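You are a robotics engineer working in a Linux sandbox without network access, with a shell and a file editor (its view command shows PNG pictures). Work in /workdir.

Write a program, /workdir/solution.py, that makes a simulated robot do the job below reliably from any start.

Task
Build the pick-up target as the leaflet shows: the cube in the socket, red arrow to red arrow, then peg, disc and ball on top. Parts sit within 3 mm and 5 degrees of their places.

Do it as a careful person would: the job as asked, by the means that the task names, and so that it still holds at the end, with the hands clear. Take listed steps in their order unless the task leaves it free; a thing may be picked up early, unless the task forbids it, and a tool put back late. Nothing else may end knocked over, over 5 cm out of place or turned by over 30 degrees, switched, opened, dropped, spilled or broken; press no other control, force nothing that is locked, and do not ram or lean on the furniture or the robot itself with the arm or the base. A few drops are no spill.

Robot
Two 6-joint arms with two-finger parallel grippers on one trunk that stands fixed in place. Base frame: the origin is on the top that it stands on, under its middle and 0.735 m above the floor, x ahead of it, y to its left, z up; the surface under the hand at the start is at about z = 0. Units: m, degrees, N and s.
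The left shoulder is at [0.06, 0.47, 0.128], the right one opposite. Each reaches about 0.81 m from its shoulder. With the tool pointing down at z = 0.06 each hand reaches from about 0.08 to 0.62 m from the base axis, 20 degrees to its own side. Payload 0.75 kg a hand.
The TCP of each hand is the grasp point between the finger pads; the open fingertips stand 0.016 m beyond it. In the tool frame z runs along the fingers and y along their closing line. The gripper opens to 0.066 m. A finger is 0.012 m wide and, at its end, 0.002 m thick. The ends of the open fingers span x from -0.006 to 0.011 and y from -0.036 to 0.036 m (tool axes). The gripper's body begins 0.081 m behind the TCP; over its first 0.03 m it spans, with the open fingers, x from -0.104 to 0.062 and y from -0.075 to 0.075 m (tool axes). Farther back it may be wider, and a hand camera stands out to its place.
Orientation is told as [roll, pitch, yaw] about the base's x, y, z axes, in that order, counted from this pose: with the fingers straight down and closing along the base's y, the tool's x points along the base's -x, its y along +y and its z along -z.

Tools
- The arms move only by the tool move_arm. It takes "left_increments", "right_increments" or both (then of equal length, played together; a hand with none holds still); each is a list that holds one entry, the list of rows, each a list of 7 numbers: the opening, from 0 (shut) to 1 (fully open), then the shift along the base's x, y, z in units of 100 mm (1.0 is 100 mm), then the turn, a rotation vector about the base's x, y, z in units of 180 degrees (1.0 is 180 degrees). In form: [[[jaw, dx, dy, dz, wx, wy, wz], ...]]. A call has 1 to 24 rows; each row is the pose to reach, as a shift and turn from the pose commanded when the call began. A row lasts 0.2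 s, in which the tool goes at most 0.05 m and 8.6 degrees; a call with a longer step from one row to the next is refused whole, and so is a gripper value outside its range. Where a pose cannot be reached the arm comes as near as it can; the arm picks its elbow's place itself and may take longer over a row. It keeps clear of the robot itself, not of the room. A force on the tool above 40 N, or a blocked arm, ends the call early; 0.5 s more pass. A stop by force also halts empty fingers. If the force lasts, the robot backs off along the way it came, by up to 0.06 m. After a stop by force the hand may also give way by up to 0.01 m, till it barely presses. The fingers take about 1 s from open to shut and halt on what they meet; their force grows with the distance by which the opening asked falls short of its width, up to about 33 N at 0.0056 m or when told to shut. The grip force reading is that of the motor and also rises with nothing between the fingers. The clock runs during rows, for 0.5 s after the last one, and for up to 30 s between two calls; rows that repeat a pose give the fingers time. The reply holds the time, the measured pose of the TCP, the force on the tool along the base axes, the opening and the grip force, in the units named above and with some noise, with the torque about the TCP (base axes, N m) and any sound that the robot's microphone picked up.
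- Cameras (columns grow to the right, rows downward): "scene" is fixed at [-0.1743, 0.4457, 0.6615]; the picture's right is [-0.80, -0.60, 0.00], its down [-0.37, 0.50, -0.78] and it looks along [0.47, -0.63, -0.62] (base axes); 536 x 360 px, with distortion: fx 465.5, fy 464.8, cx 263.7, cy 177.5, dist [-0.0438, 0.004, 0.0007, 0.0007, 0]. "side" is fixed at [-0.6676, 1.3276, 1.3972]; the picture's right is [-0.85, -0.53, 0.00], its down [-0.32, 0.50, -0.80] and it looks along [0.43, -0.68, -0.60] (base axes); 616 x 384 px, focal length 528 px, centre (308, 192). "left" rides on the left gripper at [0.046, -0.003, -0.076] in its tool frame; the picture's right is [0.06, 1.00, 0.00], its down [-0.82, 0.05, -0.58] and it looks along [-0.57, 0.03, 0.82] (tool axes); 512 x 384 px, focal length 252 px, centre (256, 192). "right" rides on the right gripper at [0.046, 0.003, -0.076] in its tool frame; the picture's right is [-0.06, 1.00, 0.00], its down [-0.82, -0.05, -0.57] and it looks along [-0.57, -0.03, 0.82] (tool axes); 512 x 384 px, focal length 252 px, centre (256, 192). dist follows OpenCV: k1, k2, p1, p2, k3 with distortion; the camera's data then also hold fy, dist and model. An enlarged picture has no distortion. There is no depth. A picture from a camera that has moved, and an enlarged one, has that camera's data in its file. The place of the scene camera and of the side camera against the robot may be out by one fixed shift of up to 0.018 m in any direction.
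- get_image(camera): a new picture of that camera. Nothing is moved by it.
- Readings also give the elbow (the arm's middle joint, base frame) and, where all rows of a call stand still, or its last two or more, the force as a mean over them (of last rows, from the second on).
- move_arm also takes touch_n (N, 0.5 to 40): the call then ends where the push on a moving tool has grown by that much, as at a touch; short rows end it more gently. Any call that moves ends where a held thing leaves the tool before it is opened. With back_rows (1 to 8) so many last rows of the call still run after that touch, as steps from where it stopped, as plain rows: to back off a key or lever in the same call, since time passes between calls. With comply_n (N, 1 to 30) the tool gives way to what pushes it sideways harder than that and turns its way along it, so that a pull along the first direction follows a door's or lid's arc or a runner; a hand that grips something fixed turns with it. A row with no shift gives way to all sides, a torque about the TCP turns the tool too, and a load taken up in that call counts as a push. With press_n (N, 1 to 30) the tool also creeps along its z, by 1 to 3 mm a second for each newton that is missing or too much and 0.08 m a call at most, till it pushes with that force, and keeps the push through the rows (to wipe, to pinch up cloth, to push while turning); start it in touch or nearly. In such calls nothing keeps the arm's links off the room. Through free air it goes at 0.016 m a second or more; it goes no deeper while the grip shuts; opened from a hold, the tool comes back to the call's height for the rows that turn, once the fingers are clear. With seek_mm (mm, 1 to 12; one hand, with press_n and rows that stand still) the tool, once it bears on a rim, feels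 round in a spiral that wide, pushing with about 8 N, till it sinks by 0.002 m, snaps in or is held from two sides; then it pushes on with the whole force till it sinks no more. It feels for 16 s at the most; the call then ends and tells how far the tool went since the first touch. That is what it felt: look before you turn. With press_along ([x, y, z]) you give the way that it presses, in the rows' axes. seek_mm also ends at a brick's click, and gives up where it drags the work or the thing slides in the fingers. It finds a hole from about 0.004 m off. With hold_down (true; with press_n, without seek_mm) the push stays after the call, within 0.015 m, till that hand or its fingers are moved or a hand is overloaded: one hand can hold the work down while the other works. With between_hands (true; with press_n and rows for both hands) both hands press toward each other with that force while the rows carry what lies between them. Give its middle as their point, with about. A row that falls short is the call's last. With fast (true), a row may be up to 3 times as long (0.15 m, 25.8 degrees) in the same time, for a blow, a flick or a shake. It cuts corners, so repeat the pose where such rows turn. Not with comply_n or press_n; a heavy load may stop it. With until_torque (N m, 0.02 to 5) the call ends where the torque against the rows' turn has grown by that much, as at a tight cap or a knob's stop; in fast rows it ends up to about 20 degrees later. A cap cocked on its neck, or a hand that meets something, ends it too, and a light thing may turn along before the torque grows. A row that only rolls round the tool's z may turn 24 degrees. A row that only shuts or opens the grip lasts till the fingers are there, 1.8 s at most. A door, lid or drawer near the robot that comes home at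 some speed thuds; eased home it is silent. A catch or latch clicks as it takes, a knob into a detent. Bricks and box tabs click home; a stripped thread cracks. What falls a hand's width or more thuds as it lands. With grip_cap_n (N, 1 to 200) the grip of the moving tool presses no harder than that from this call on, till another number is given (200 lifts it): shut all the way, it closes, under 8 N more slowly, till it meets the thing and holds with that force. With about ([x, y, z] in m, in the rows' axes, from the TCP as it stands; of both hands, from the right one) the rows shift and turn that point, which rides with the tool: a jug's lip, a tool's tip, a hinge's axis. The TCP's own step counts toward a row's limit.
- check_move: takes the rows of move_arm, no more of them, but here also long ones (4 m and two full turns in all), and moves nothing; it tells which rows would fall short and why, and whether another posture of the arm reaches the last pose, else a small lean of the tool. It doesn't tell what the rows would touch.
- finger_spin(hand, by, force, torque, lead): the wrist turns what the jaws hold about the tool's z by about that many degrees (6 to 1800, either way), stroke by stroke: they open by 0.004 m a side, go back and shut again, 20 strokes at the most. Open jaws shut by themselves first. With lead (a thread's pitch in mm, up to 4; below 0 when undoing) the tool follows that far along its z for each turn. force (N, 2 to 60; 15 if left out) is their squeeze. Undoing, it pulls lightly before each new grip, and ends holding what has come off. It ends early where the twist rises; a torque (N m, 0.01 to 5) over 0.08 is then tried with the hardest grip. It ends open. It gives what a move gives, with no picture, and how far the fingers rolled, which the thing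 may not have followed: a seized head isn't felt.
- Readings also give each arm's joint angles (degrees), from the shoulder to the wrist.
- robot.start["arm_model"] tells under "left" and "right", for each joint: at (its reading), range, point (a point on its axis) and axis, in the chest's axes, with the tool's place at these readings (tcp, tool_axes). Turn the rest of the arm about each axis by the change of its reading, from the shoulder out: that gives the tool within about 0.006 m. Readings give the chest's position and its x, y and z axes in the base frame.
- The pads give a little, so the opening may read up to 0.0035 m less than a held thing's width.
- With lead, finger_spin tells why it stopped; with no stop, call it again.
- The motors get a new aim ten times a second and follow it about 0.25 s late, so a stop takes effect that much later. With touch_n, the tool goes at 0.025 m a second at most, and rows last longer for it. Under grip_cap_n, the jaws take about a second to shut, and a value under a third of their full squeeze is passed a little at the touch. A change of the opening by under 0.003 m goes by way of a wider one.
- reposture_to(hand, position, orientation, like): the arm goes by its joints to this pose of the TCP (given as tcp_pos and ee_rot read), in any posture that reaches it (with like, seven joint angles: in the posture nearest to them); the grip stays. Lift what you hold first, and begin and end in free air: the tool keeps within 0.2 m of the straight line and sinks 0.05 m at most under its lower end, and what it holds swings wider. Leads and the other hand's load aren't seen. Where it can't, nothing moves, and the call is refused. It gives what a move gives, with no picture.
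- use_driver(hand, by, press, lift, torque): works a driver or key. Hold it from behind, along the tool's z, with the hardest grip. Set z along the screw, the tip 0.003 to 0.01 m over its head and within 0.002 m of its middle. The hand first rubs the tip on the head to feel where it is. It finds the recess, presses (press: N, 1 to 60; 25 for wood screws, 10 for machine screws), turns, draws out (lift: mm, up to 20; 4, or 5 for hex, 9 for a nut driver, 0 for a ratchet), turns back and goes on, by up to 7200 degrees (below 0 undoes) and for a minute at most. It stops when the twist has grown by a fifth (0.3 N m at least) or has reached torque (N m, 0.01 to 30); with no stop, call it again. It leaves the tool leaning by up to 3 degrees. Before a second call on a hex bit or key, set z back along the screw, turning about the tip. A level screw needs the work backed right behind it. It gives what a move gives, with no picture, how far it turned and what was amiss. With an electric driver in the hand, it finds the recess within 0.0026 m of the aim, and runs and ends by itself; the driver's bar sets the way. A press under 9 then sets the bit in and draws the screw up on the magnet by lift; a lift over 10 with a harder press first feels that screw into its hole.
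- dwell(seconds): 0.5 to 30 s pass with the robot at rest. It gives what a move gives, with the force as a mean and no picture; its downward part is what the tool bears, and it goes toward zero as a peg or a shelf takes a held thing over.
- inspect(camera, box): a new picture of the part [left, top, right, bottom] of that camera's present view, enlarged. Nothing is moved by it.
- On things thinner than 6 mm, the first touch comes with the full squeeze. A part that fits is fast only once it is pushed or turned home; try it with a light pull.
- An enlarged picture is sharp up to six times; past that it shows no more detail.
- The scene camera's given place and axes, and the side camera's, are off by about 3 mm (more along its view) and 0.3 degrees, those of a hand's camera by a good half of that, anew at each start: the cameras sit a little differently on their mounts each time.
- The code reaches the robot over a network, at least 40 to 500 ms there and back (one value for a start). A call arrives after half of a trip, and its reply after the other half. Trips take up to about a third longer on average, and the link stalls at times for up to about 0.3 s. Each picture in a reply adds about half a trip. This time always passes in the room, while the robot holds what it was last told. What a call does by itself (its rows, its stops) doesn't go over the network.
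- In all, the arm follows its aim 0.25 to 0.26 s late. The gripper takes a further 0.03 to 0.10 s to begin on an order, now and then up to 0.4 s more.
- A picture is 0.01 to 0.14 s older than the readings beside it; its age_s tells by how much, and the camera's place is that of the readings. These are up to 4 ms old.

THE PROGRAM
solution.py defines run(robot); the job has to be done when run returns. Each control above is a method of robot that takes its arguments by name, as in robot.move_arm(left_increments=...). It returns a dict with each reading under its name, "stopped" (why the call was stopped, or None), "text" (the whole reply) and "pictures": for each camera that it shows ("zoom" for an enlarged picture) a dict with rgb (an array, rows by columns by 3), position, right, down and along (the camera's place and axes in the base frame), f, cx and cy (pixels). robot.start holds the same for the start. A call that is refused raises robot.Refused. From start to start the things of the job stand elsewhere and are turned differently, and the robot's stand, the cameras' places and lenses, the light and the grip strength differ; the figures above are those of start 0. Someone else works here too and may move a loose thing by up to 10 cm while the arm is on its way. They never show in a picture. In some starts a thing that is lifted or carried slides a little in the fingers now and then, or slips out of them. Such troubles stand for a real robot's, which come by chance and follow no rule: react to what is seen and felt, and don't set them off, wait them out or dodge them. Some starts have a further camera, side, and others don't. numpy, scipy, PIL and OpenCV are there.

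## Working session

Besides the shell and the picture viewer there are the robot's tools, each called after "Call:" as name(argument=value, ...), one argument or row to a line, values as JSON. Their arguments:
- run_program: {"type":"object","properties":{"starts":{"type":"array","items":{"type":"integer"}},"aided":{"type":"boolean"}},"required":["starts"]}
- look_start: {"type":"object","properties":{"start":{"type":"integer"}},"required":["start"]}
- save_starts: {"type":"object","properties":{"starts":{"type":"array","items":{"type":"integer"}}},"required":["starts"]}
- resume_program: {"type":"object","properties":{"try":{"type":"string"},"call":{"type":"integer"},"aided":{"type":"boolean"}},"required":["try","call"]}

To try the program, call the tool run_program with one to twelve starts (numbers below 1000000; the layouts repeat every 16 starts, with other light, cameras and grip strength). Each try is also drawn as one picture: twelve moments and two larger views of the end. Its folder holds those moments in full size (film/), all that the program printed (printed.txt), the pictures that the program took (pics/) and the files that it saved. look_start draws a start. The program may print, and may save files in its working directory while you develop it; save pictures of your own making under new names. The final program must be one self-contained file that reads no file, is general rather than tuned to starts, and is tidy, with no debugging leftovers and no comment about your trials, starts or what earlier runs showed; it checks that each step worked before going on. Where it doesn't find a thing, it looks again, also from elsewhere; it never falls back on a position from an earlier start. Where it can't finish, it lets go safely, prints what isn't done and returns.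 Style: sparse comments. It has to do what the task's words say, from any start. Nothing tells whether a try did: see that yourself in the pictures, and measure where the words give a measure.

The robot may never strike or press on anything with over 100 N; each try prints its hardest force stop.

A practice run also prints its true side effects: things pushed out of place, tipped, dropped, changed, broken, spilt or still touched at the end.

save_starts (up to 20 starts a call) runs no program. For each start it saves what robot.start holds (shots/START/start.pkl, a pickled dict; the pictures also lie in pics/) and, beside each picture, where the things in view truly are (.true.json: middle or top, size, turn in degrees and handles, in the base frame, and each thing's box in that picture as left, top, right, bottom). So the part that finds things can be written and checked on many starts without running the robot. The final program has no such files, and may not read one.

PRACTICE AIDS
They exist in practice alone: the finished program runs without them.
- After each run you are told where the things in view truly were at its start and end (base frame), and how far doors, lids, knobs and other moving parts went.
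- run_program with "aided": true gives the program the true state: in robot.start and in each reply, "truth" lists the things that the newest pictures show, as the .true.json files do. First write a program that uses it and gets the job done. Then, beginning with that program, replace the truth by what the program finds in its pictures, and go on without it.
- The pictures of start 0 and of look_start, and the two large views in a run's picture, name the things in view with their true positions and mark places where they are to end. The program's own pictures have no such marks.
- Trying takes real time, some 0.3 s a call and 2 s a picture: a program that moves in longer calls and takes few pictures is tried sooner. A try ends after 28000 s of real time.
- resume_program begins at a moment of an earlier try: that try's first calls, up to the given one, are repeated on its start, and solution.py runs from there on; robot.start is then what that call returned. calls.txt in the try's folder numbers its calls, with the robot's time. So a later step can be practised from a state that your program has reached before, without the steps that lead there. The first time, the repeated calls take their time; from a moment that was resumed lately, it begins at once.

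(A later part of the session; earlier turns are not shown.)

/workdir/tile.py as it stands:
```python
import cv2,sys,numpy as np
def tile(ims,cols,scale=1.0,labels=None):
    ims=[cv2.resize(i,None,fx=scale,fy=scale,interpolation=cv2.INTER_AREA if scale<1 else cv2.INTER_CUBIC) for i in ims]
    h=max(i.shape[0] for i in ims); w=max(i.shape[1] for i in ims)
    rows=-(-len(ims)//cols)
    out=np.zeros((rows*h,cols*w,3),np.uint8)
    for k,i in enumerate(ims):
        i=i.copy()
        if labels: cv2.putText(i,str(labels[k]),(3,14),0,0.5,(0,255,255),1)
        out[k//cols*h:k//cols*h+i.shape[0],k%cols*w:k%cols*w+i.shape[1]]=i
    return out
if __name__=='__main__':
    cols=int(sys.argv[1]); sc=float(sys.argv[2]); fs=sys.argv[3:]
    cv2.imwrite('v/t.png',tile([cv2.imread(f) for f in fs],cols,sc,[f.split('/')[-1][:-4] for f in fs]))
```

Call:
run_program(
  starts=[12,16,17,18,19,20,21,22,23,24,25,26],
  aided=true,
)

```text
start 12: the program ran to its end; ended at 336 s after 239 calls; force stops 0; side effects: none; picture: runs/015_start12/film.png
truly, at the start (base frame, m): drilled cube middle [0.29, 0.007, 0.025], turned -170.0 degrees; round peg middle [0.305, -0.262, 0.048], turned 90.0 degrees; cup disc middle [0.256, 0.253, 0.013], turned -92.0 degrees; hard ball middle [0.236, -0.083, 0.033], turned 41.0 degrees; leaflet middle [0.464, -0.092, 0.133], turned -96.0 degrees; tennis ball middle [0.615, -0.5, 0.033], turned -90.0 degrees; clipboard middle [0.415, -0.62, 0.009], turned -93.0 degrees
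truly, at the end (base frame, m): drilled cube middle [0.295, -0.1, 0.033], turned -90.0 degrees; round peg middle [0.295, -0.1, 0.07], turned 102.0 degrees; cup disc middle [0.295, -0.1, 0.109], turned 1.0 degrees; hard ball middle [0.295, -0.1, 0.143], turned 98.0 degrees; clipboard middle [0.415, -0.62, 0.009], turned -93.0 degrees; camera middle [0.585, 0.4, 0.044], turned -65.0 degrees; tennis ball middle [0.615, -0.5, 0.033], turned -90.0 degrees; leaflet middle [0.464, -0.092, 0.133], turned -96.0 degrees
[53] plan cube right cost 0.4 tilt 8 
[87] plan peg right cost 0.0 tilt 8 
[128] plan disc left cost 1.5 tilt 22 
[160] plan ball right cost 0.9 tilt 30 
[174] The disc is not where it was; looking again
[186] plan ball right cost 0.2 tilt 2 
[201] The disc is not where it was; looking again
[213] plan ball right cost 0.2 tilt 5 
[239] Cube, peg, disc and ball sit in their places.
[239] cpu 14 sim 335.3

start 16: the program ran to its end; ended at 1166 s after 695 calls; force stops 0; side effects: none; picture: runs/015_start16/film.png
truly, at the start (base frame, m): drilled cube middle [0.341, -0.151, 0.025], turned 102.0 degrees; round peg middle [0.255, -0.212, 0.048], turned 90.0 degrees; cup disc middle [0.126, 0.076, 0.013], turned 90.0 degrees; hard ball middle [0.258, -0.153, 0.025], turned -176.0 degrees; leaflet middle [0.496, -0.056, 0.133], turned -93.0 degrees; tennis ball middle [0.565, -0.45, 0.033], turned -90.0 degrees; clipboard middle [0.365, -0.57, 0.009], turned -93.0 degrees
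truly, at the end (base frame, m): drilled cube middle [0.245, -0.05, 0.033], turned -90.0 degrees; round peg middle [0.245, -0.05, 0.07], turned 101.0 degrees; cup disc middle [0.245, -0.05, 0.109], turned 76.0 degrees; hard ball middle [0.132, -0.259, 0.025], turned 177.0 degrees; clipboard middle [0.365, -0.57, 0.009], turned -93.0 degrees; camera middle [0.535, 0.45, 0.044], turned -65.0 degrees; tennis ball middle [0.565, -0.45, 0.033], turned -90.0 degrees; leaflet middle [0.496, -0.056, 0.133], turned -93.0 degrees
[53] plan cube right cost 0.4 tilt 8 
[63]    !! stopped in row 1 (right hand): the held thing left the tool; the commanded pose is now the measured one []
[63] The cube slipped out of the fingers; looking again
[71] plan cube right cost 0.4 tilt 8 
[103] plan peg right cost 0.0 tilt 8 
[133] plan disc right cost 0.2 tilt 8 
[168] plan ball right cost 0.3 tilt 0 
[180] The disc is not where it was; looking again
[195] plan ball right cost 0.2 tilt 0 
[211] The disc is not where it was; looking again
[228] plan ball right cost 0.3 tilt 1 
[240] The disc is not where it was; looking again
[253] plan ball right cost 0.2 tilt 2 
[266] The disc is not where it was; looking again
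[279] plan ball right cost 0.3 tilt 2 
[292] The disc is not where it was; looking again
[305] plan ball right cost 0.3 tilt 6 
[320] The disc is not where it was; looking again
[333] plan ball right cost 0.3 tilt 5 
[347] The disc is not where it was; looking again
[363] plan ball right cost 0.3 tilt 2 
[377] The disc is not where it was; looking again
[390] plan ball right cost 0.2 tilt 1 
[404] The disc is not where it was; looking again
[417] plan ball right cost 0.3 tilt 5 
[431] The disc is not where it was; looking again
[445] plan ball right cost 0.3 tilt 4 
[458] The disc is not where it was; looking again
[471] plan ball right cost 0.3 tilt 9 
[484] The disc is not where it was; looking again
[497] plan ball right cost 0.3 tilt 5 
[514] The disc is not where it was; looking again
[527] plan ball right cost 0.3 tilt 3 
[541] The disc is not where it was; looking again
[555] plan ball right cost 0.3 tilt 13 
[569] The disc is not where it was; looking again
[582] plan ball right cost 0.3 tilt 1 
[596] The disc is not where it was; looking again
[610] plan ball right cost 0.3 tilt 8 
[624] The disc is not where it was; looking again
[637] plan ball right cost 0.3 tilt 15 
[652] The disc is not where it was; looking again
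[667] No way is found to take the ball; looking again
[671] plan ball right cost 0.2 tilt 0 
[684] The disc is not where it was; looking again
[695] Not done: the ball is not in its place
[695] cpu 32 sim 1166.0

start 17: the program ran to its end; ended at 253 s after 204 calls; force stops 0; side effects: none; picture: runs/015_start17/film.png
truly, at the start (base frame, m): drilled cube middle [0.16, 0.293, 0.025], turned -87.0 degrees; round peg middle [0.205, -0.162, 0.048], turned 90.0 degrees; cup disc middle [0.165, 0.143, 0.013], turned 131.0 degrees; hard ball middle [0.226, -0.066, 0.033], turned 145.0 degrees; leaflet middle [0.437, -0.081, 0.133], turned -94.0 degrees; camera middle [0.485, 0.5, 0.044], turned -65.0 degrees
truly, at the end (base frame, m): drilled cube middle [0.195, 0.0, 0.033], turned -90.0 degrees; round peg middle [0.195, 0.0, 0.07], turned 97.0 degrees; cup disc middle [0.195, 0.0, 0.109], turned 123.0 degrees; hard ball middle [0.195, 0.0, 0.143], turned 146.0 degrees; camera middle [0.485, 0.5, 0.044], turned -65.0 degrees; clipboard middle [0.315, -0.52, 0.009], turned -93.0 degrees; tennis ball middle [0.515, -0.4, 0.033], turned -90.0 degrees; leaflet middle [0.437, -0.081, 0.133], turned -94.0 degrees
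[53] plan cube left cost 0.1 tilt 8 
[82] plan peg right cost 0.0 tilt 8 
[111] lower peg [-0.14  1.7   0.51] [-1.9 -9.1  5.7]
[138] plan disc left cost 0.0 tilt 8 
[162] lower disc [ 0.52 -3.73  0.74] [-2.1  9.   5.8]
[180] plan ball right cost 0.5 tilt 22 
[204] Cube, peg, disc and ball sit in their places.
[204] cpu 12 sim 252.2

start 18: the program ran to its end; ended at 232 s after 185 calls; force stops 0; side effects: none; picture: runs/015_start18/film.png
truly, at the start (base frame, m): drilled cube middle [0.314, 0.329, 0.025], turned 127.0 degrees; round peg middle [0.255, -0.212, 0.048], turned 90.0 degrees; cup disc middle [0.135, 0.183, 0.013], turned -22.0 degrees; hard ball middle [0.333, -0.235, 0.025], turned -139.0 degrees; leaflet middle [0.466, 0.058, 0.133], turned -89.0 degrees; camera middle [0.535, 0.45, 0.044], turned -65.0 degrees; tennis ball middle [0.565, -0.45, 0.033], turned -90.0 degrees
truly, at the end (base frame, m): drilled cube middle [0.245, -0.05, 0.033], turned -90.0 degrees; round peg middle [0.245, -0.05, 0.07], turned 105.0 degrees; cup disc middle [0.245, -0.05, 0.109], turned -21.0 degrees; hard ball middle [0.245, -0.05, 0.143], turned -109.0 degrees; clipboard middle [0.365, -0.57, 0.009], turned -93.0 degrees; camera middle [0.535, 0.45, 0.044], turned -65.0 degrees; tennis ball middle [0.565, -0.45, 0.033], turned -90.0 degrees; leaflet middle [0.466, 0.058, 0.133], turned -89.0 degrees
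[54] plan cube left cost 0.6 tilt 8 
[73] lower cube [ 0.63 -3.08  1.33] [-0.7  3.6  9.7]
[93] plan peg right cost 0.1 tilt 8 
[125] plan disc left cost 0.1 tilt 8 
[159] plan ball right cost 0.3 tilt 8 
[185] Cube, peg, disc and ball sit in their places.
[185] cpu 11 sim 231.3

start 19: the program ran to its end; ended at 207 s after 201 calls; force stops 0; side effects: none; picture: runs/015_start19/film.png
truly, at the start (base frame, m): drilled cube middle [0.18, -0.083, 0.025], turned -178.0 degrees; round peg middle [0.355, -0.212, 0.048], turned 90.0 degrees; cup disc middle [0.516, 0.295, 0.013], turned 172.0 degrees; hard ball middle [0.326, 0.005, 0.033], turned -158.0 degrees; leaflet middle [0.574, -0.143, 0.133], turned -79.0 degrees
truly, at the end (base frame, m): drilled cube middle [0.345, -0.05, 0.033], turned -90.0 degrees; round peg middle [0.346, -0.051, 0.07], turned 104.0 degrees; cup disc middle [0.345, -0.051, 0.109], turned 134.0 degrees; hard ball middle [0.345, -0.051, 0.143], turned -143.0 degrees; clipboard middle [0.465, -0.57, 0.009], turned -93.0 degrees; camera middle [0.635, 0.45, 0.044], turned -65.0 degrees; tennis ball middle [0.665, -0.45, 0.033], turned -90.0 degrees; leaflet middle [0.574, -0.143, 0.133], turned -79.0 degrees
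[66] plan cube right cost 0.2 tilt 8 
[73] The cube is not where it was; looking again
[79] plan cube right cost 0.2 tilt 8 
[112] plan peg right cost 0.0 tilt 8 
[143] plan disc left cost 0.6 tilt 22 
[176] plan ball left cost 1.1 tilt 30 
[201] Cube, peg, disc and ball sit in their places.
[201] cpu 14 sim 207.0

start 20: the program ran to its end; ended at 204 s after 181 calls; force stops 0; side effects: none; picture: runs/015_start20/film.png
truly, at the start (base frame, m): drilled cube middle [0.135, -0.026, 0.025], turned -139.0 degrees; round peg middle [0.255, -0.212, 0.048], turned 90.0 degrees; cup disc middle [0.273, -0.139, 0.013], turned -78.0 degrees; hard ball middle [0.327, -0.009, 0.025], turned -14.0 degrees; leaflet middle [0.5, -0.064, 0.133], turned -94.0 degrees; tennis ball middle [0.565, -0.45, 0.033], turned -90.0 degrees; clipboard middle [0.365, -0.57, 0.009], turned -93.0 degrees
truly, at the end (base frame, m): drilled cube middle [0.245, -0.05, 0.033], turned -90.0 degrees; round peg middle [0.244, -0.05, 0.07], turned 108.0 degrees; cup disc middle [0.244, -0.05, 0.109], turned -80.0 degrees; hard ball middle [0.244, -0.05, 0.143], turned 2.0 degrees; clipboard middle [0.365, -0.57, 0.009], turned -93.0 degrees; camera middle [0.535, 0.45, 0.044], turned -65.0 degrees; tennis ball middle [0.565, -0.45, 0.033], turned -90.0 degrees; leaflet middle [0.5, -0.064, 0.133], turned -94.0 degrees
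[53] plan cube left cost 0.2 tilt 8 
[83] plan peg right cost 0.0 tilt 8 
[102] lower peg [ 0.38  1.72 -0.02] [-4.1 -8.9  7.9]
[123] plan disc right cost 0.0 tilt 8 
[156] plan ball right cost 0.4 tilt 0 
[181] Cube, peg, disc and ball sit in their places.
[181] cpu 12 sim 204.3

start 21: the program ran to its end; ended at 318 s after 205 calls; force stops 0; side effects: none; picture: runs/015_start21/film.png
truly, at the start (base frame, m): drilled cube middle [0.284, 0.254, 0.025], turned 102.0 degrees; round peg middle [0.255, -0.212, 0.048], turned 90.0 degrees; cup disc middle [0.129, -0.065, 0.013], turned 157.0 degrees; hard ball middle [0.187, -0.337, 0.025], turned -62.0 degrees; leaflet middle [0.429, -0.131, 0.133], turned -80.0 degrees; clipboard middle [0.365, -0.57, 0.009], turned -93.0 degrees; tennis ball middle [0.565, -0.45, 0.033], turned -90.0 degrees
truly, at the end (base frame, m): drilled cube middle [0.245, -0.05, 0.033], turned -90.0 degrees; round peg middle [0.245, -0.05, 0.07], turned 108.0 degrees; cup disc middle [0.245, -0.05, 0.109], turned 113.0 degrees; hard ball middle [0.245, -0.05, 0.143], turned -33.0 degrees; clipboard middle [0.365, -0.57, 0.009], turned -93.0 degrees; camera middle [0.535, 0.45, 0.044], turned -65.0 degrees; tennis ball middle [0.565, -0.45, 0.033], turned -90.0 degrees; leaflet middle [0.429, -0.131, 0.133], turned -80.0 degrees
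[53] plan cube left cost 0.5 tilt 8 
[57] The cube is not where it was; looking again
[62] plan cube left cost 0.6 tilt 8 
[87] lower cube [-0.09  0.76 -2.45] [-0.5  1.7  1.6]
[107] plan peg right cost 0.0 tilt 8 
[141] plan disc right cost 0.0 tilt 8 
[174] plan ball right cost 0.2 tilt 0 
[205] Cube, peg, disc and ball sit in their places.
[205] cpu 12 sim 317.3

start 22: the program ran to its end; ended at 215 s after 182 calls; force stops 0; side effects: none; picture: runs/015_start22/film.png
truly, at the start (base frame, m): drilled cube middle [0.274, 0.252, 0.025], turned 66.0 degrees; round peg middle [0.205, -0.262, 0.048], turned 90.0 degrees; cup disc middle [0.272, -0.206, 0.013], turned -20.0 degrees; hard ball middle [0.173, -0.188, 0.025], turned 11.0 degrees; leaflet middle [0.441, -0.18, 0.133], turned -92.0 degrees; tennis ball middle [0.515, -0.5, 0.033], turned -90.0 degrees; clipboard middle [0.315, -0.62, 0.009], turned -93.0 degrees
truly, at the end (base frame, m): drilled cube middle [0.195, -0.099, 0.033], turned -90.0 degrees; round peg middle [0.195, -0.1, 0.07], turned 103.0 degrees; cup disc middle [0.195, -0.1, 0.109], turned 2.0 degrees; hard ball middle [0.195, -0.1, 0.143], turned -32.0 degrees; camera middle [0.485, 0.4, 0.044], turned -65.0 degrees; tennis ball middle [0.515, -0.5, 0.033], turned -90.0 degrees; clipboard middle [0.315, -0.62, 0.009], turned -93.0 degrees; leaflet middle [0.441, -0.18, 0.133], turned -92.0 degrees
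[53] plan cube left cost 0.7 tilt 8 
[57] The cube is not where it was; looking again
[62] plan cube left cost 0.7 tilt 8 
[93] plan peg right cost 0.0 tilt 8 
[124] plan disc right cost 0.0 tilt 8 
[158] plan ball right cost 0.4 tilt 8 
[182] Cube, peg, disc and ball sit in their places.
[182] cpu 13 sim 214.7

start 23: the program ran to its end; ended at 264 s after 193 calls; force stops 0; side effects: none; picture: runs/015_start23/film.png
truly, at the start (base frame, m): drilled cube middle [0.078, 0.188, 0.025], turned 66.0 degrees; round peg middle [0.205, -0.112, 0.048], turned 90.0 degrees; cup disc middle [0.202, 0.285, 0.013], turned -112.0 degrees; hard ball middle [0.119, -0.091, 0.025], turned 137.0 degrees; leaflet middle [0.417, 0.147, 0.133], turned -85.0 degrees; tennis ball middle [0.515, -0.35, 0.033], turned -90.0 degrees
truly, at the end (base frame, m): drilled cube middle [0.195, 0.05, 0.033], turned -90.0 degrees; round peg middle [0.195, 0.05, 0.07], turned 101.0 degrees; cup disc middle [0.196, 0.05, 0.109], turned -131.0 degrees; hard ball middle [0.196, 0.05, 0.143], turned 138.0 degrees; clipboard middle [0.315, -0.47, 0.009], turned -93.0 degrees; camera middle [0.485, 0.55, 0.044], turned -65.0 degrees; tennis ball middle [0.515, -0.35, 0.033], turned -90.0 degrees; leaflet middle [0.417, 0.147, 0.133], turned -85.0 degrees
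[52] plan cube left cost 0.5 tilt 8 
[87] plan peg right cost 0.0 tilt 8 
[120] plan disc left cost 0.0 tilt 8 
[146] lower disc [ 0.94 -3.55  0.92] [-1.5  7.5  5.6]
[167] plan ball left cost 0.3 tilt 8 
[193] Cube, peg, disc and ball sit in their places.
[193] cpu 11 sim 263.3

start 24: the program ran to its end; ended at 246 s after 188 calls; force stops 0; side effects: none; picture: runs/015_start24/film.png
truly, at the start (base frame, m): drilled cube middle [0.162, 0.189, 0.025], turned 94.0 degrees; round peg middle [0.255, -0.212, 0.048], turned 90.0 degrees; cup disc middle [0.247, 0.195, 0.013], turned -7.0 degrees; hard ball middle [0.318, -0.159, 0.025], turned 150.0 degrees; leaflet middle [0.48, -0.077, 0.133], turned -93.0 degrees; camera middle [0.535, 0.45, 0.044], turned -65.0 degrees
truly, at the end (base frame, m): drilled cube middle [0.245, -0.05, 0.033], turned -90.0 degrees; round peg middle [0.245, -0.05, 0.07], turned 114.0 degrees; cup disc middle [0.244, -0.05, 0.109], turned -18.0 degrees; hard ball middle [0.244, -0.05, 0.143], turned 179.0 degrees; clipboard middle [0.365, -0.57, 0.009], turned -93.0 degrees; camera middle [0.535, 0.45, 0.044], turned -65.0 degrees; tennis ball middle [0.565, -0.45, 0.033], turned -90.0 degrees; leaflet middle [0.48, -0.077, 0.133], turned -93.0 degrees
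[56] plan cube left cost 0.5 tilt 8 
[87] plan peg right cost 0.0 tilt 8 
[122] plan disc left cost 0.1 tilt 8 
[130] The disc is not where it was; looking again
[134] plan disc left cost 0.1 tilt 8 
[164] plan ball right cost 0.2 tilt 0 
[188] Cube, peg, disc and ball sit in their places.
[188] cpu 13 sim 245.9

start 25: the program ran to its end; ended at 196 s after 177 calls; force stops 0; side effects: none; picture: runs/015_start25/film.png
truly, at the start (base frame, m): drilled cube middle [0.181, 0.118, 0.025], turned -147.0 degrees; round peg middle [0.305, -0.162, 0.048], turned 90.0 degrees; cup disc middle [0.326, 0.129, 0.013], turned 110.0 degrees; hard ball middle [0.314, -0.103, 0.025], turned -17.0 degrees; leaflet middle [0.55, 0.007, 0.133], turned -89.0 degrees; tennis ball middle [0.615, -0.4, 0.033], turned -90.0 degrees
truly, at the end (base frame, m): drilled cube middle [0.295, 0.0, 0.033], turned -90.0 degrees; round peg middle [0.295, 0.0, 0.07], turned 100.0 degrees; cup disc middle [0.295, 0.0, 0.109], turned 96.0 degrees; hard ball middle [0.295, 0.0, 0.143], turned -16.0 degrees; clipboard middle [0.415, -0.52, 0.009], turned -93.0 degrees; camera middle [0.585, 0.5, 0.044], turned -65.0 degrees; tennis ball middle [0.615, -0.4, 0.033], turned -90.0 degrees
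[52] plan cube left cost 0.2 tilt 8 
[85] plan peg right cost 0.0 tilt 8 
[123] plan disc left cost 0.0 tilt 8 
[153] plan ball right cost 0.3 tilt 0 
[177] Cube, peg, disc and ball sit in their places.
[177] cpu 11 sim 195.5

start 26: the program ran to its end; ended at 206 s after 182 calls; force stops 0; side effects: none; picture: runs/015_start26/film.png
truly, at the start (base frame, m): drilled cube middle [0.278, 0.144, 0.025], turned 174.0 degrees; round peg middle [0.205, -0.212, 0.048], turned 90.0 degrees; cup disc middle [0.183, 0.132, 0.013], turned -136.0 degrees; hard ball middle [0.292, -0.248, 0.025], turned -149.0 degrees; leaflet middle [0.461, -0.025, 0.133], turned -89.0 degrees; tennis ball middle [0.515, -0.45, 0.033], turned -90.0 degrees; clipboard middle [0.315, -0.57, 0.009], turned -93.0 degrees
truly, at the end (base frame, m): drilled cube middle [0.195, -0.05, 0.033], turned -90.0 degrees; round peg middle [0.195, -0.05, 0.07], turned 111.0 degrees; cup disc middle [0.195, -0.05, 0.109], turned -153.0 degrees; hard ball middle [0.195, -0.05, 0.143], turned -119.0 degrees; camera middle [0.485, 0.45, 0.044], turned -65.0 degrees; tennis ball middle [0.515, -0.45, 0.033], turned -90.0 degrees; clipboard middle [0.315, -0.57, 0.009], turned -93.0 degrees
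[53] plan cube left cost 0.2 tilt 8 
[82] plan peg right cost 0.0 tilt 8 
[114] plan disc left cost 0.0 tilt 8 
[121] The disc is not where it was; looking again
[125] plan disc left cost 0.3 tilt 8 
[157] plan ball right cost 0.2 tilt 0 
[182] Cube, peg, disc and ball sit in their places.
[182] cpu 12 sim 206.2
```

```bash
cd /workdir && awk '/^\[(16[0-9]|17[0-9]|18[0-9]|19[0-9]|20[0-9]|21[0-2])\]/' runs/015_start16/detail.txt | cut -c1-200; grep -h "track .* disc" runs/015_start16/detail.txt | cut -c1-150 | awk '$3!="scene"' | head -40;  python3 dev/ov.py 015_start16 178 179 180 209 210 211
```

```text
[163]   track right cube 0.88 seen 0.48 marks 0.93 [244.01 -50.08  34.38] tilt 0.4 hd 1.0 | true [245. -50.  33.] tilt 0 yaw -90.0
[164]   track right peg 0.00 seen 0.00 marks 0.00 
[165]   track right disc 0.96 seen 1.00 marks 0.97 [243.69 -50.64 110.89] tilt 0.2 hd 1.6 | true [245. -50. 109.] tilt 0 yaw 76.0
[165]   seated disc True [-0.05 -0.59  0.  ]
[167]   track scene disc 0.94 seen 1.00 marks 0.93 [243.61 -50.04 109.37] tilt 0.9 hd 0.2 | true [245. -50. 109.] tilt 0 yaw 76.0
[168]   track scene ball 0.95 seen 1.00 marks 0.00 [ 258.64 -155.3    22.66] tilt 0.0 hd -3.4 | true [ 258. -153.   25.] tilt 142 yaw -176.0
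[168] plan ball right cost 0.3 tilt 0 
[170]   track right ball 0.78 seen 1.00 marks 0.00 [ 256.88 -153.17   26.93] tilt 0.1 hd -0.1 | true [ 258. -153.   25.] tilt 142 yaw -176.0
[172]   track right ball 0.79 seen 1.00 marks 0.00 [ 256.8  -153.03   26.91] tilt 1.0 hd 3.0 | true [ 258. -153.   25.] tilt 142 yaw -176.0
[174]   track right ball 0.78 seen 1.00 marks 0.00 [ 256.52 -152.62   26.14] tilt 0.6 hd 0.4 | true [ 258. -153.   25.] tilt 142 yaw -176.0
[177]   load ball 0.77 w 0.048 in [ 1.49 -0.5   1.98] [-2.72  0.3 ] [ 258.66 -153.28   61.57] tilt 2.8 hd 1.4 | true [ 260. -154.   60.] tilt 143 yaw -176.0
[179]   load ball 0.72 w 0.048 in [ 1.57 -0.56  2.22] [-4.12  0.69] [243.42 -53.53 176.19] tilt 4.3 hd 1.1 | true [245. -53. 174.] tilt 143 yaw -176.0
[180]   track right disc 0.46 seen 0.28 marks 0.00 [238.43 -47.3  110.58] tilt 0.3 hd -2.2 | true [245. -50. 109.] tilt 0 yaw 76.0
[180] The disc is not where it was; looking again
[185]   load ball 0.72 w 0.0477 in [ 1.96 -0.89  1.12] [-32.76   0.1 ] [ 131.78 -267.42   62.42] tilt 32.1 hd 11.2 | true [ 132. -267.   60.] tilt 144 yaw -161.0
[189]   pressed n 3 -0.6 [-1.  -2.4 17.7] ball off [229.52  53.37]
[194]   track scene disc 0.94 seen 1.00 marks 0.93 [243.6  -50.03 109.38] tilt 0.9 hd 0.0 | true [245. -50. 109.] tilt 0 yaw 76.0
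[195]   track scene ball 0.93 seen 1.00 marks 0.00 [ 134.51 -256.47   23.78] tilt 30.2 hd 7.9 | true [ 135. -255.   25.] tilt 118 yaw -167.0
[195] plan ball right cost 0.2 tilt 0 
[197]   track right ball 0.82 seen 1.00 marks 0.00 [ 134.81 -255.43   26.6 ] tilt 30.1 hd 10.5 | true [ 135. -255.   25.] tilt 118 yaw -167.0
[199]   track right ball 0.76 seen 1.00 marks 0.00 [ 133.9  -256.08   26.88] tilt 1.1 hd 2.3 | true [ 135. -255.   25.] tilt 118 yaw -167.0
[201]   track right ball 0.69 seen 0.97 marks 0.00 [ 133.64 -255.34   26.73] tilt 1.1 hd 1.3 | true [ 135. -255.   25.] tilt 118 yaw -167.0
[206]   load ball 0.70 w 0.048 in [ 2.54 -0.44  2.28] [-11.89  -0.12] [ 130.49 -254.69   61.74] tilt 19.1 hd -2.0 | true [ 131. -253.   60.] tilt 119 yaw -166.0
[210]   load ball 0.68 w 0.048 in [ 2.68 -0.66  2.  ] [-14.42  -0.22] [237.45 -51.31 175.34] tilt 15.1 hd 0.3 | true [239. -51. 173.] tilt 91 yaw -180.0
[211]   track right disc 0.00 seen 0.00 marks 0.00 
[211] The disc is not where it was; looking again
[136]   track right disc 0.97 seen 1.00 marks 0.96 [122.26  75.41  15.62] tilt 0.4 hd 7.1 | true [126.  76.  13.] tilt 0 yaw 90.0
[138]   track right disc 0.99 seen 1.00 marks 0.97 [122.21  75.46  15.58] tilt 0.3 hd 7.3 | true [126.  76.  13.] tilt 0 yaw 90.0
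[140]   track right disc 0.99 seen 1.00 marks 0.97 [121.97  75.37  15.67] tilt 0.2 hd 8.4 | true [126.  76.  13.] tilt 0 yaw 90.0
[165]   track right disc 0.96 seen 1.00 marks 0.97 [243.69 -50.64 110.89] tilt 0.2 hd 1.6 | true [245. -50. 109.] tilt 0 yaw 76.0
[180]   track right disc 0.46 seen 0.28 marks 0.00 [238.43 -47.3  110.58] tilt 0.3 hd -2.2 | true [245. -50. 109.] tilt 0 yaw 76.0
[211]   track right disc 0.00 seen 0.00 marks 0.00 
[240]   track right disc 0.35 seen 0.31 marks 0.00 [238.8  -46.99 109.4 ] tilt 0.5 hd 2.9 | true [245. -50. 109.] tilt 0 yaw 76.0
[266]   track right disc 0.40 seen 0.31 marks 0.00 [238.09 -47.03 110.21] tilt 0.2 hd 3.0 | true [245. -50. 109.] tilt 0 yaw 76.0
[292]   track right disc 0.41 seen 0.34 marks 0.00 [238.32 -47.1  109.99] tilt 0.2 hd -2.5 | true [245. -50. 109.] tilt 0 yaw 76.0
[320]   track right disc 0.42 seen 0.34 marks 0.00 [237.62 -47.05 109.73] tilt 0.1 hd 4.8 | true [245. -50. 109.] tilt 0 yaw 76.0
[347]   track right disc 0.38 seen 0.32 marks 0.00 [238.09 -47.04 109.71] tilt 0.1 hd -1.3 | true [245. -50. 109.] tilt 0 yaw 76.0
[377]   track right disc 0.38 seen 0.34 marks 0.00 [238.   -46.96 109.43] tilt 0.2 hd -2.2 | true [245. -50. 109.] tilt 0 yaw 76.0
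[404]   track right disc 0.28 seen 0.35 marks 0.00 [238.14 -48.19 109.61] tilt 0.1 hd -1.6 | true [245. -50. 109.] tilt 0 yaw 76.0
[431]   track right disc 0.28 seen 0.40 marks 0.00 [237.79 -47.66 110.06] tilt 0.2 hd 4.6 | true [245. -50. 109.] tilt 0 yaw 76.0
[458]   track right disc 0.38 seen 0.34 marks 0.00 [237.91 -47.63 109.4 ] tilt 0.2 hd -2.0 | true [245. -50. 109.] tilt 0 yaw 76.0
[484]   track right disc 0.36 seen 0.35 marks 0.00 [237.77 -47.85 110.45] tilt 0.3 hd 4.0 | true [245. -50. 109.] tilt 0 yaw 76.0
[514]   track right disc 0.33 seen 0.32 marks 0.00 [237.56 -47.56 109.4 ] tilt 0.1 hd -4.2 | true [245. -50. 109.] tilt 0 yaw 76.0
[541]   track right disc 0.41 seen 0.31 marks 0.00 [237.44 -47.3  109.18] tilt 0.3 hd 1.2 | true [245. -50. 109.] tilt 0 yaw 76.0
[569]   track right disc 0.32 seen 0.35 marks 0.00 [237.22 -47.88 110.37] tilt 0.0 hd 3.4 | true [245. -50. 109.] tilt 0 yaw 76.0
[596]   track right disc 0.38 seen 0.34 marks 0.00 [237.42 -47.47 109.7 ] tilt 0.2 hd 2.6 | true [245. -50. 109.] tilt 0 yaw 76.0
[624]   track right disc 0.29 seen 0.43 marks 0.04 [238.17 -47.42 109.65] tilt 0.2 hd 4.3 | true [245. -50. 109.] tilt 0 yaw 76.0
[652]   track right disc 0.34 seen 0.37 marks 0.00 [237.84 -47.48 109.46] tilt 0.2 hd 2.9 | true [245. -50. 109.] tilt 0 yaw 76.0
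[684]   track right disc 0.38 seen 0.32 marks 0.00 [238.22 -47.27 108.84] tilt 0.2 hd -4.5 | true [245. -50. 109.] tilt 0 yaw 76.0Traceback (most recent call last):
  File "/workdir/dev/ov.py", line 46, in <module>
    v, fs = view_of(L, c); im = draw(v, None, None, None, k=1.2); lab = str(c)
            ~~~~~~~^^^^^^
  File "/workdir/dev/ov.py", line 21, in view_of
    p = picture(L, call)
  File "/workdir/dev/ov.py", line 16, in picture
    p = dict(list(L['log'][call - 1][2]['pictures'].values())[0])
             ~~~~~~~~~~~~~~~~~~~~~~~~~~~~~~~~~~~~~~~~~~~~~~~~^^^
IndexError: list index out of range
```

View /workdir/v/t.png

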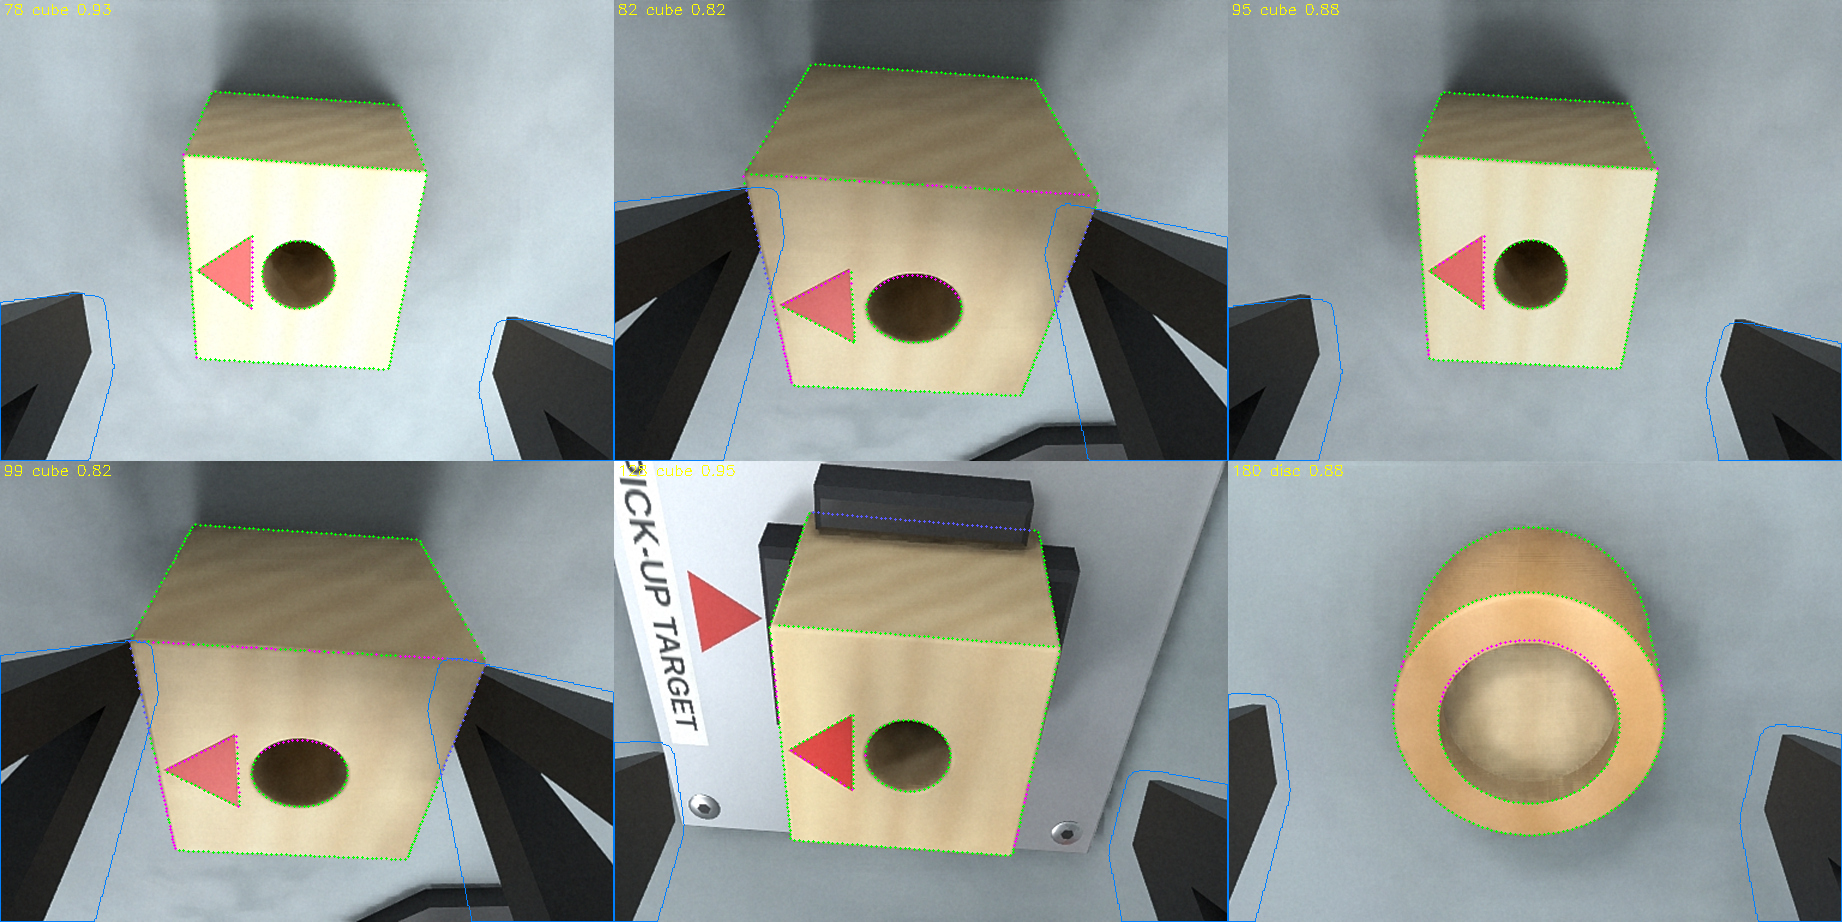

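```bash
cd /workdir && grep -h "track .* disc" runs/015_start12/detail.txt | cut -c1-150 | awk '$3!="scene"' | tail -8; python3 dev/ov.py 015_start12 174 201; cp v/t.png v/t2.png; python3 dev/ov.py 015_start16 179 180 211 240 404 624; python3 -c "
import cv2,numpy as np
a=cv2.imread('/workdir/v/t.png');b=cv2.imread('/workdir/v/t2.png')
b=np.pad(b,((0,0),(0,a.shape[1]-b.shape[1]),(0,0)))
cv2.imwrite('/workdir/v/t.png',np.vstack([a,b]))"
```

```text
[133]   track left disc 0.99 seen 1.00 marks 0.97 [247.37 251.89  13.74] tilt 0.5 hd 3.2 | true [256. 253.  13.] tilt 0 yaw -92.0
[135]   track left disc 0.99 seen 1.00 marks 0.97 [247.17 251.67  13.95] tilt 0.5 hd 1.9 | true [256. 253.  13.] tilt 0 yaw -92.0
[157]   track left disc 0.93 seen 1.00 marks 0.97 [ 283.64 -101.37  110.5 ] tilt 0.8 hd 96.0 | true [ 295. -100.  109.] tilt 0 yaw 2.0
[174]   track right disc 0.19 seen 0.45 marks 0.03 [ 278.09 -100.73  109.64] tilt 0.3 hd -2.4 | true [ 295. -100.  109.] tilt 0 yaw 2.0
[201]   track right disc 0.25 seen 0.44 marks 0.08 [278.77 -99.92 109.27] tilt 0.6 hd -2.0 | true [ 295. -100.  109.] tilt 0 yaw 2.0
[227]   track right disc 0.83 seen 0.44 marks 0.87 [ 283.33 -102.76  111.  ] tilt 0.5 hd 0.7 | true [ 295. -100.  109.] tilt 0 yaw 2.0
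[230]   track right disc 0.77 seen 0.23 marks 0.00 [ 283.41 -102.85  111.07] tilt 0.6 hd 0.5 | true [ 295. -100.  109.] tilt 0 yaw 2.0
[236]   track right disc 0.00 seen 0.00 marks 0.00 
```

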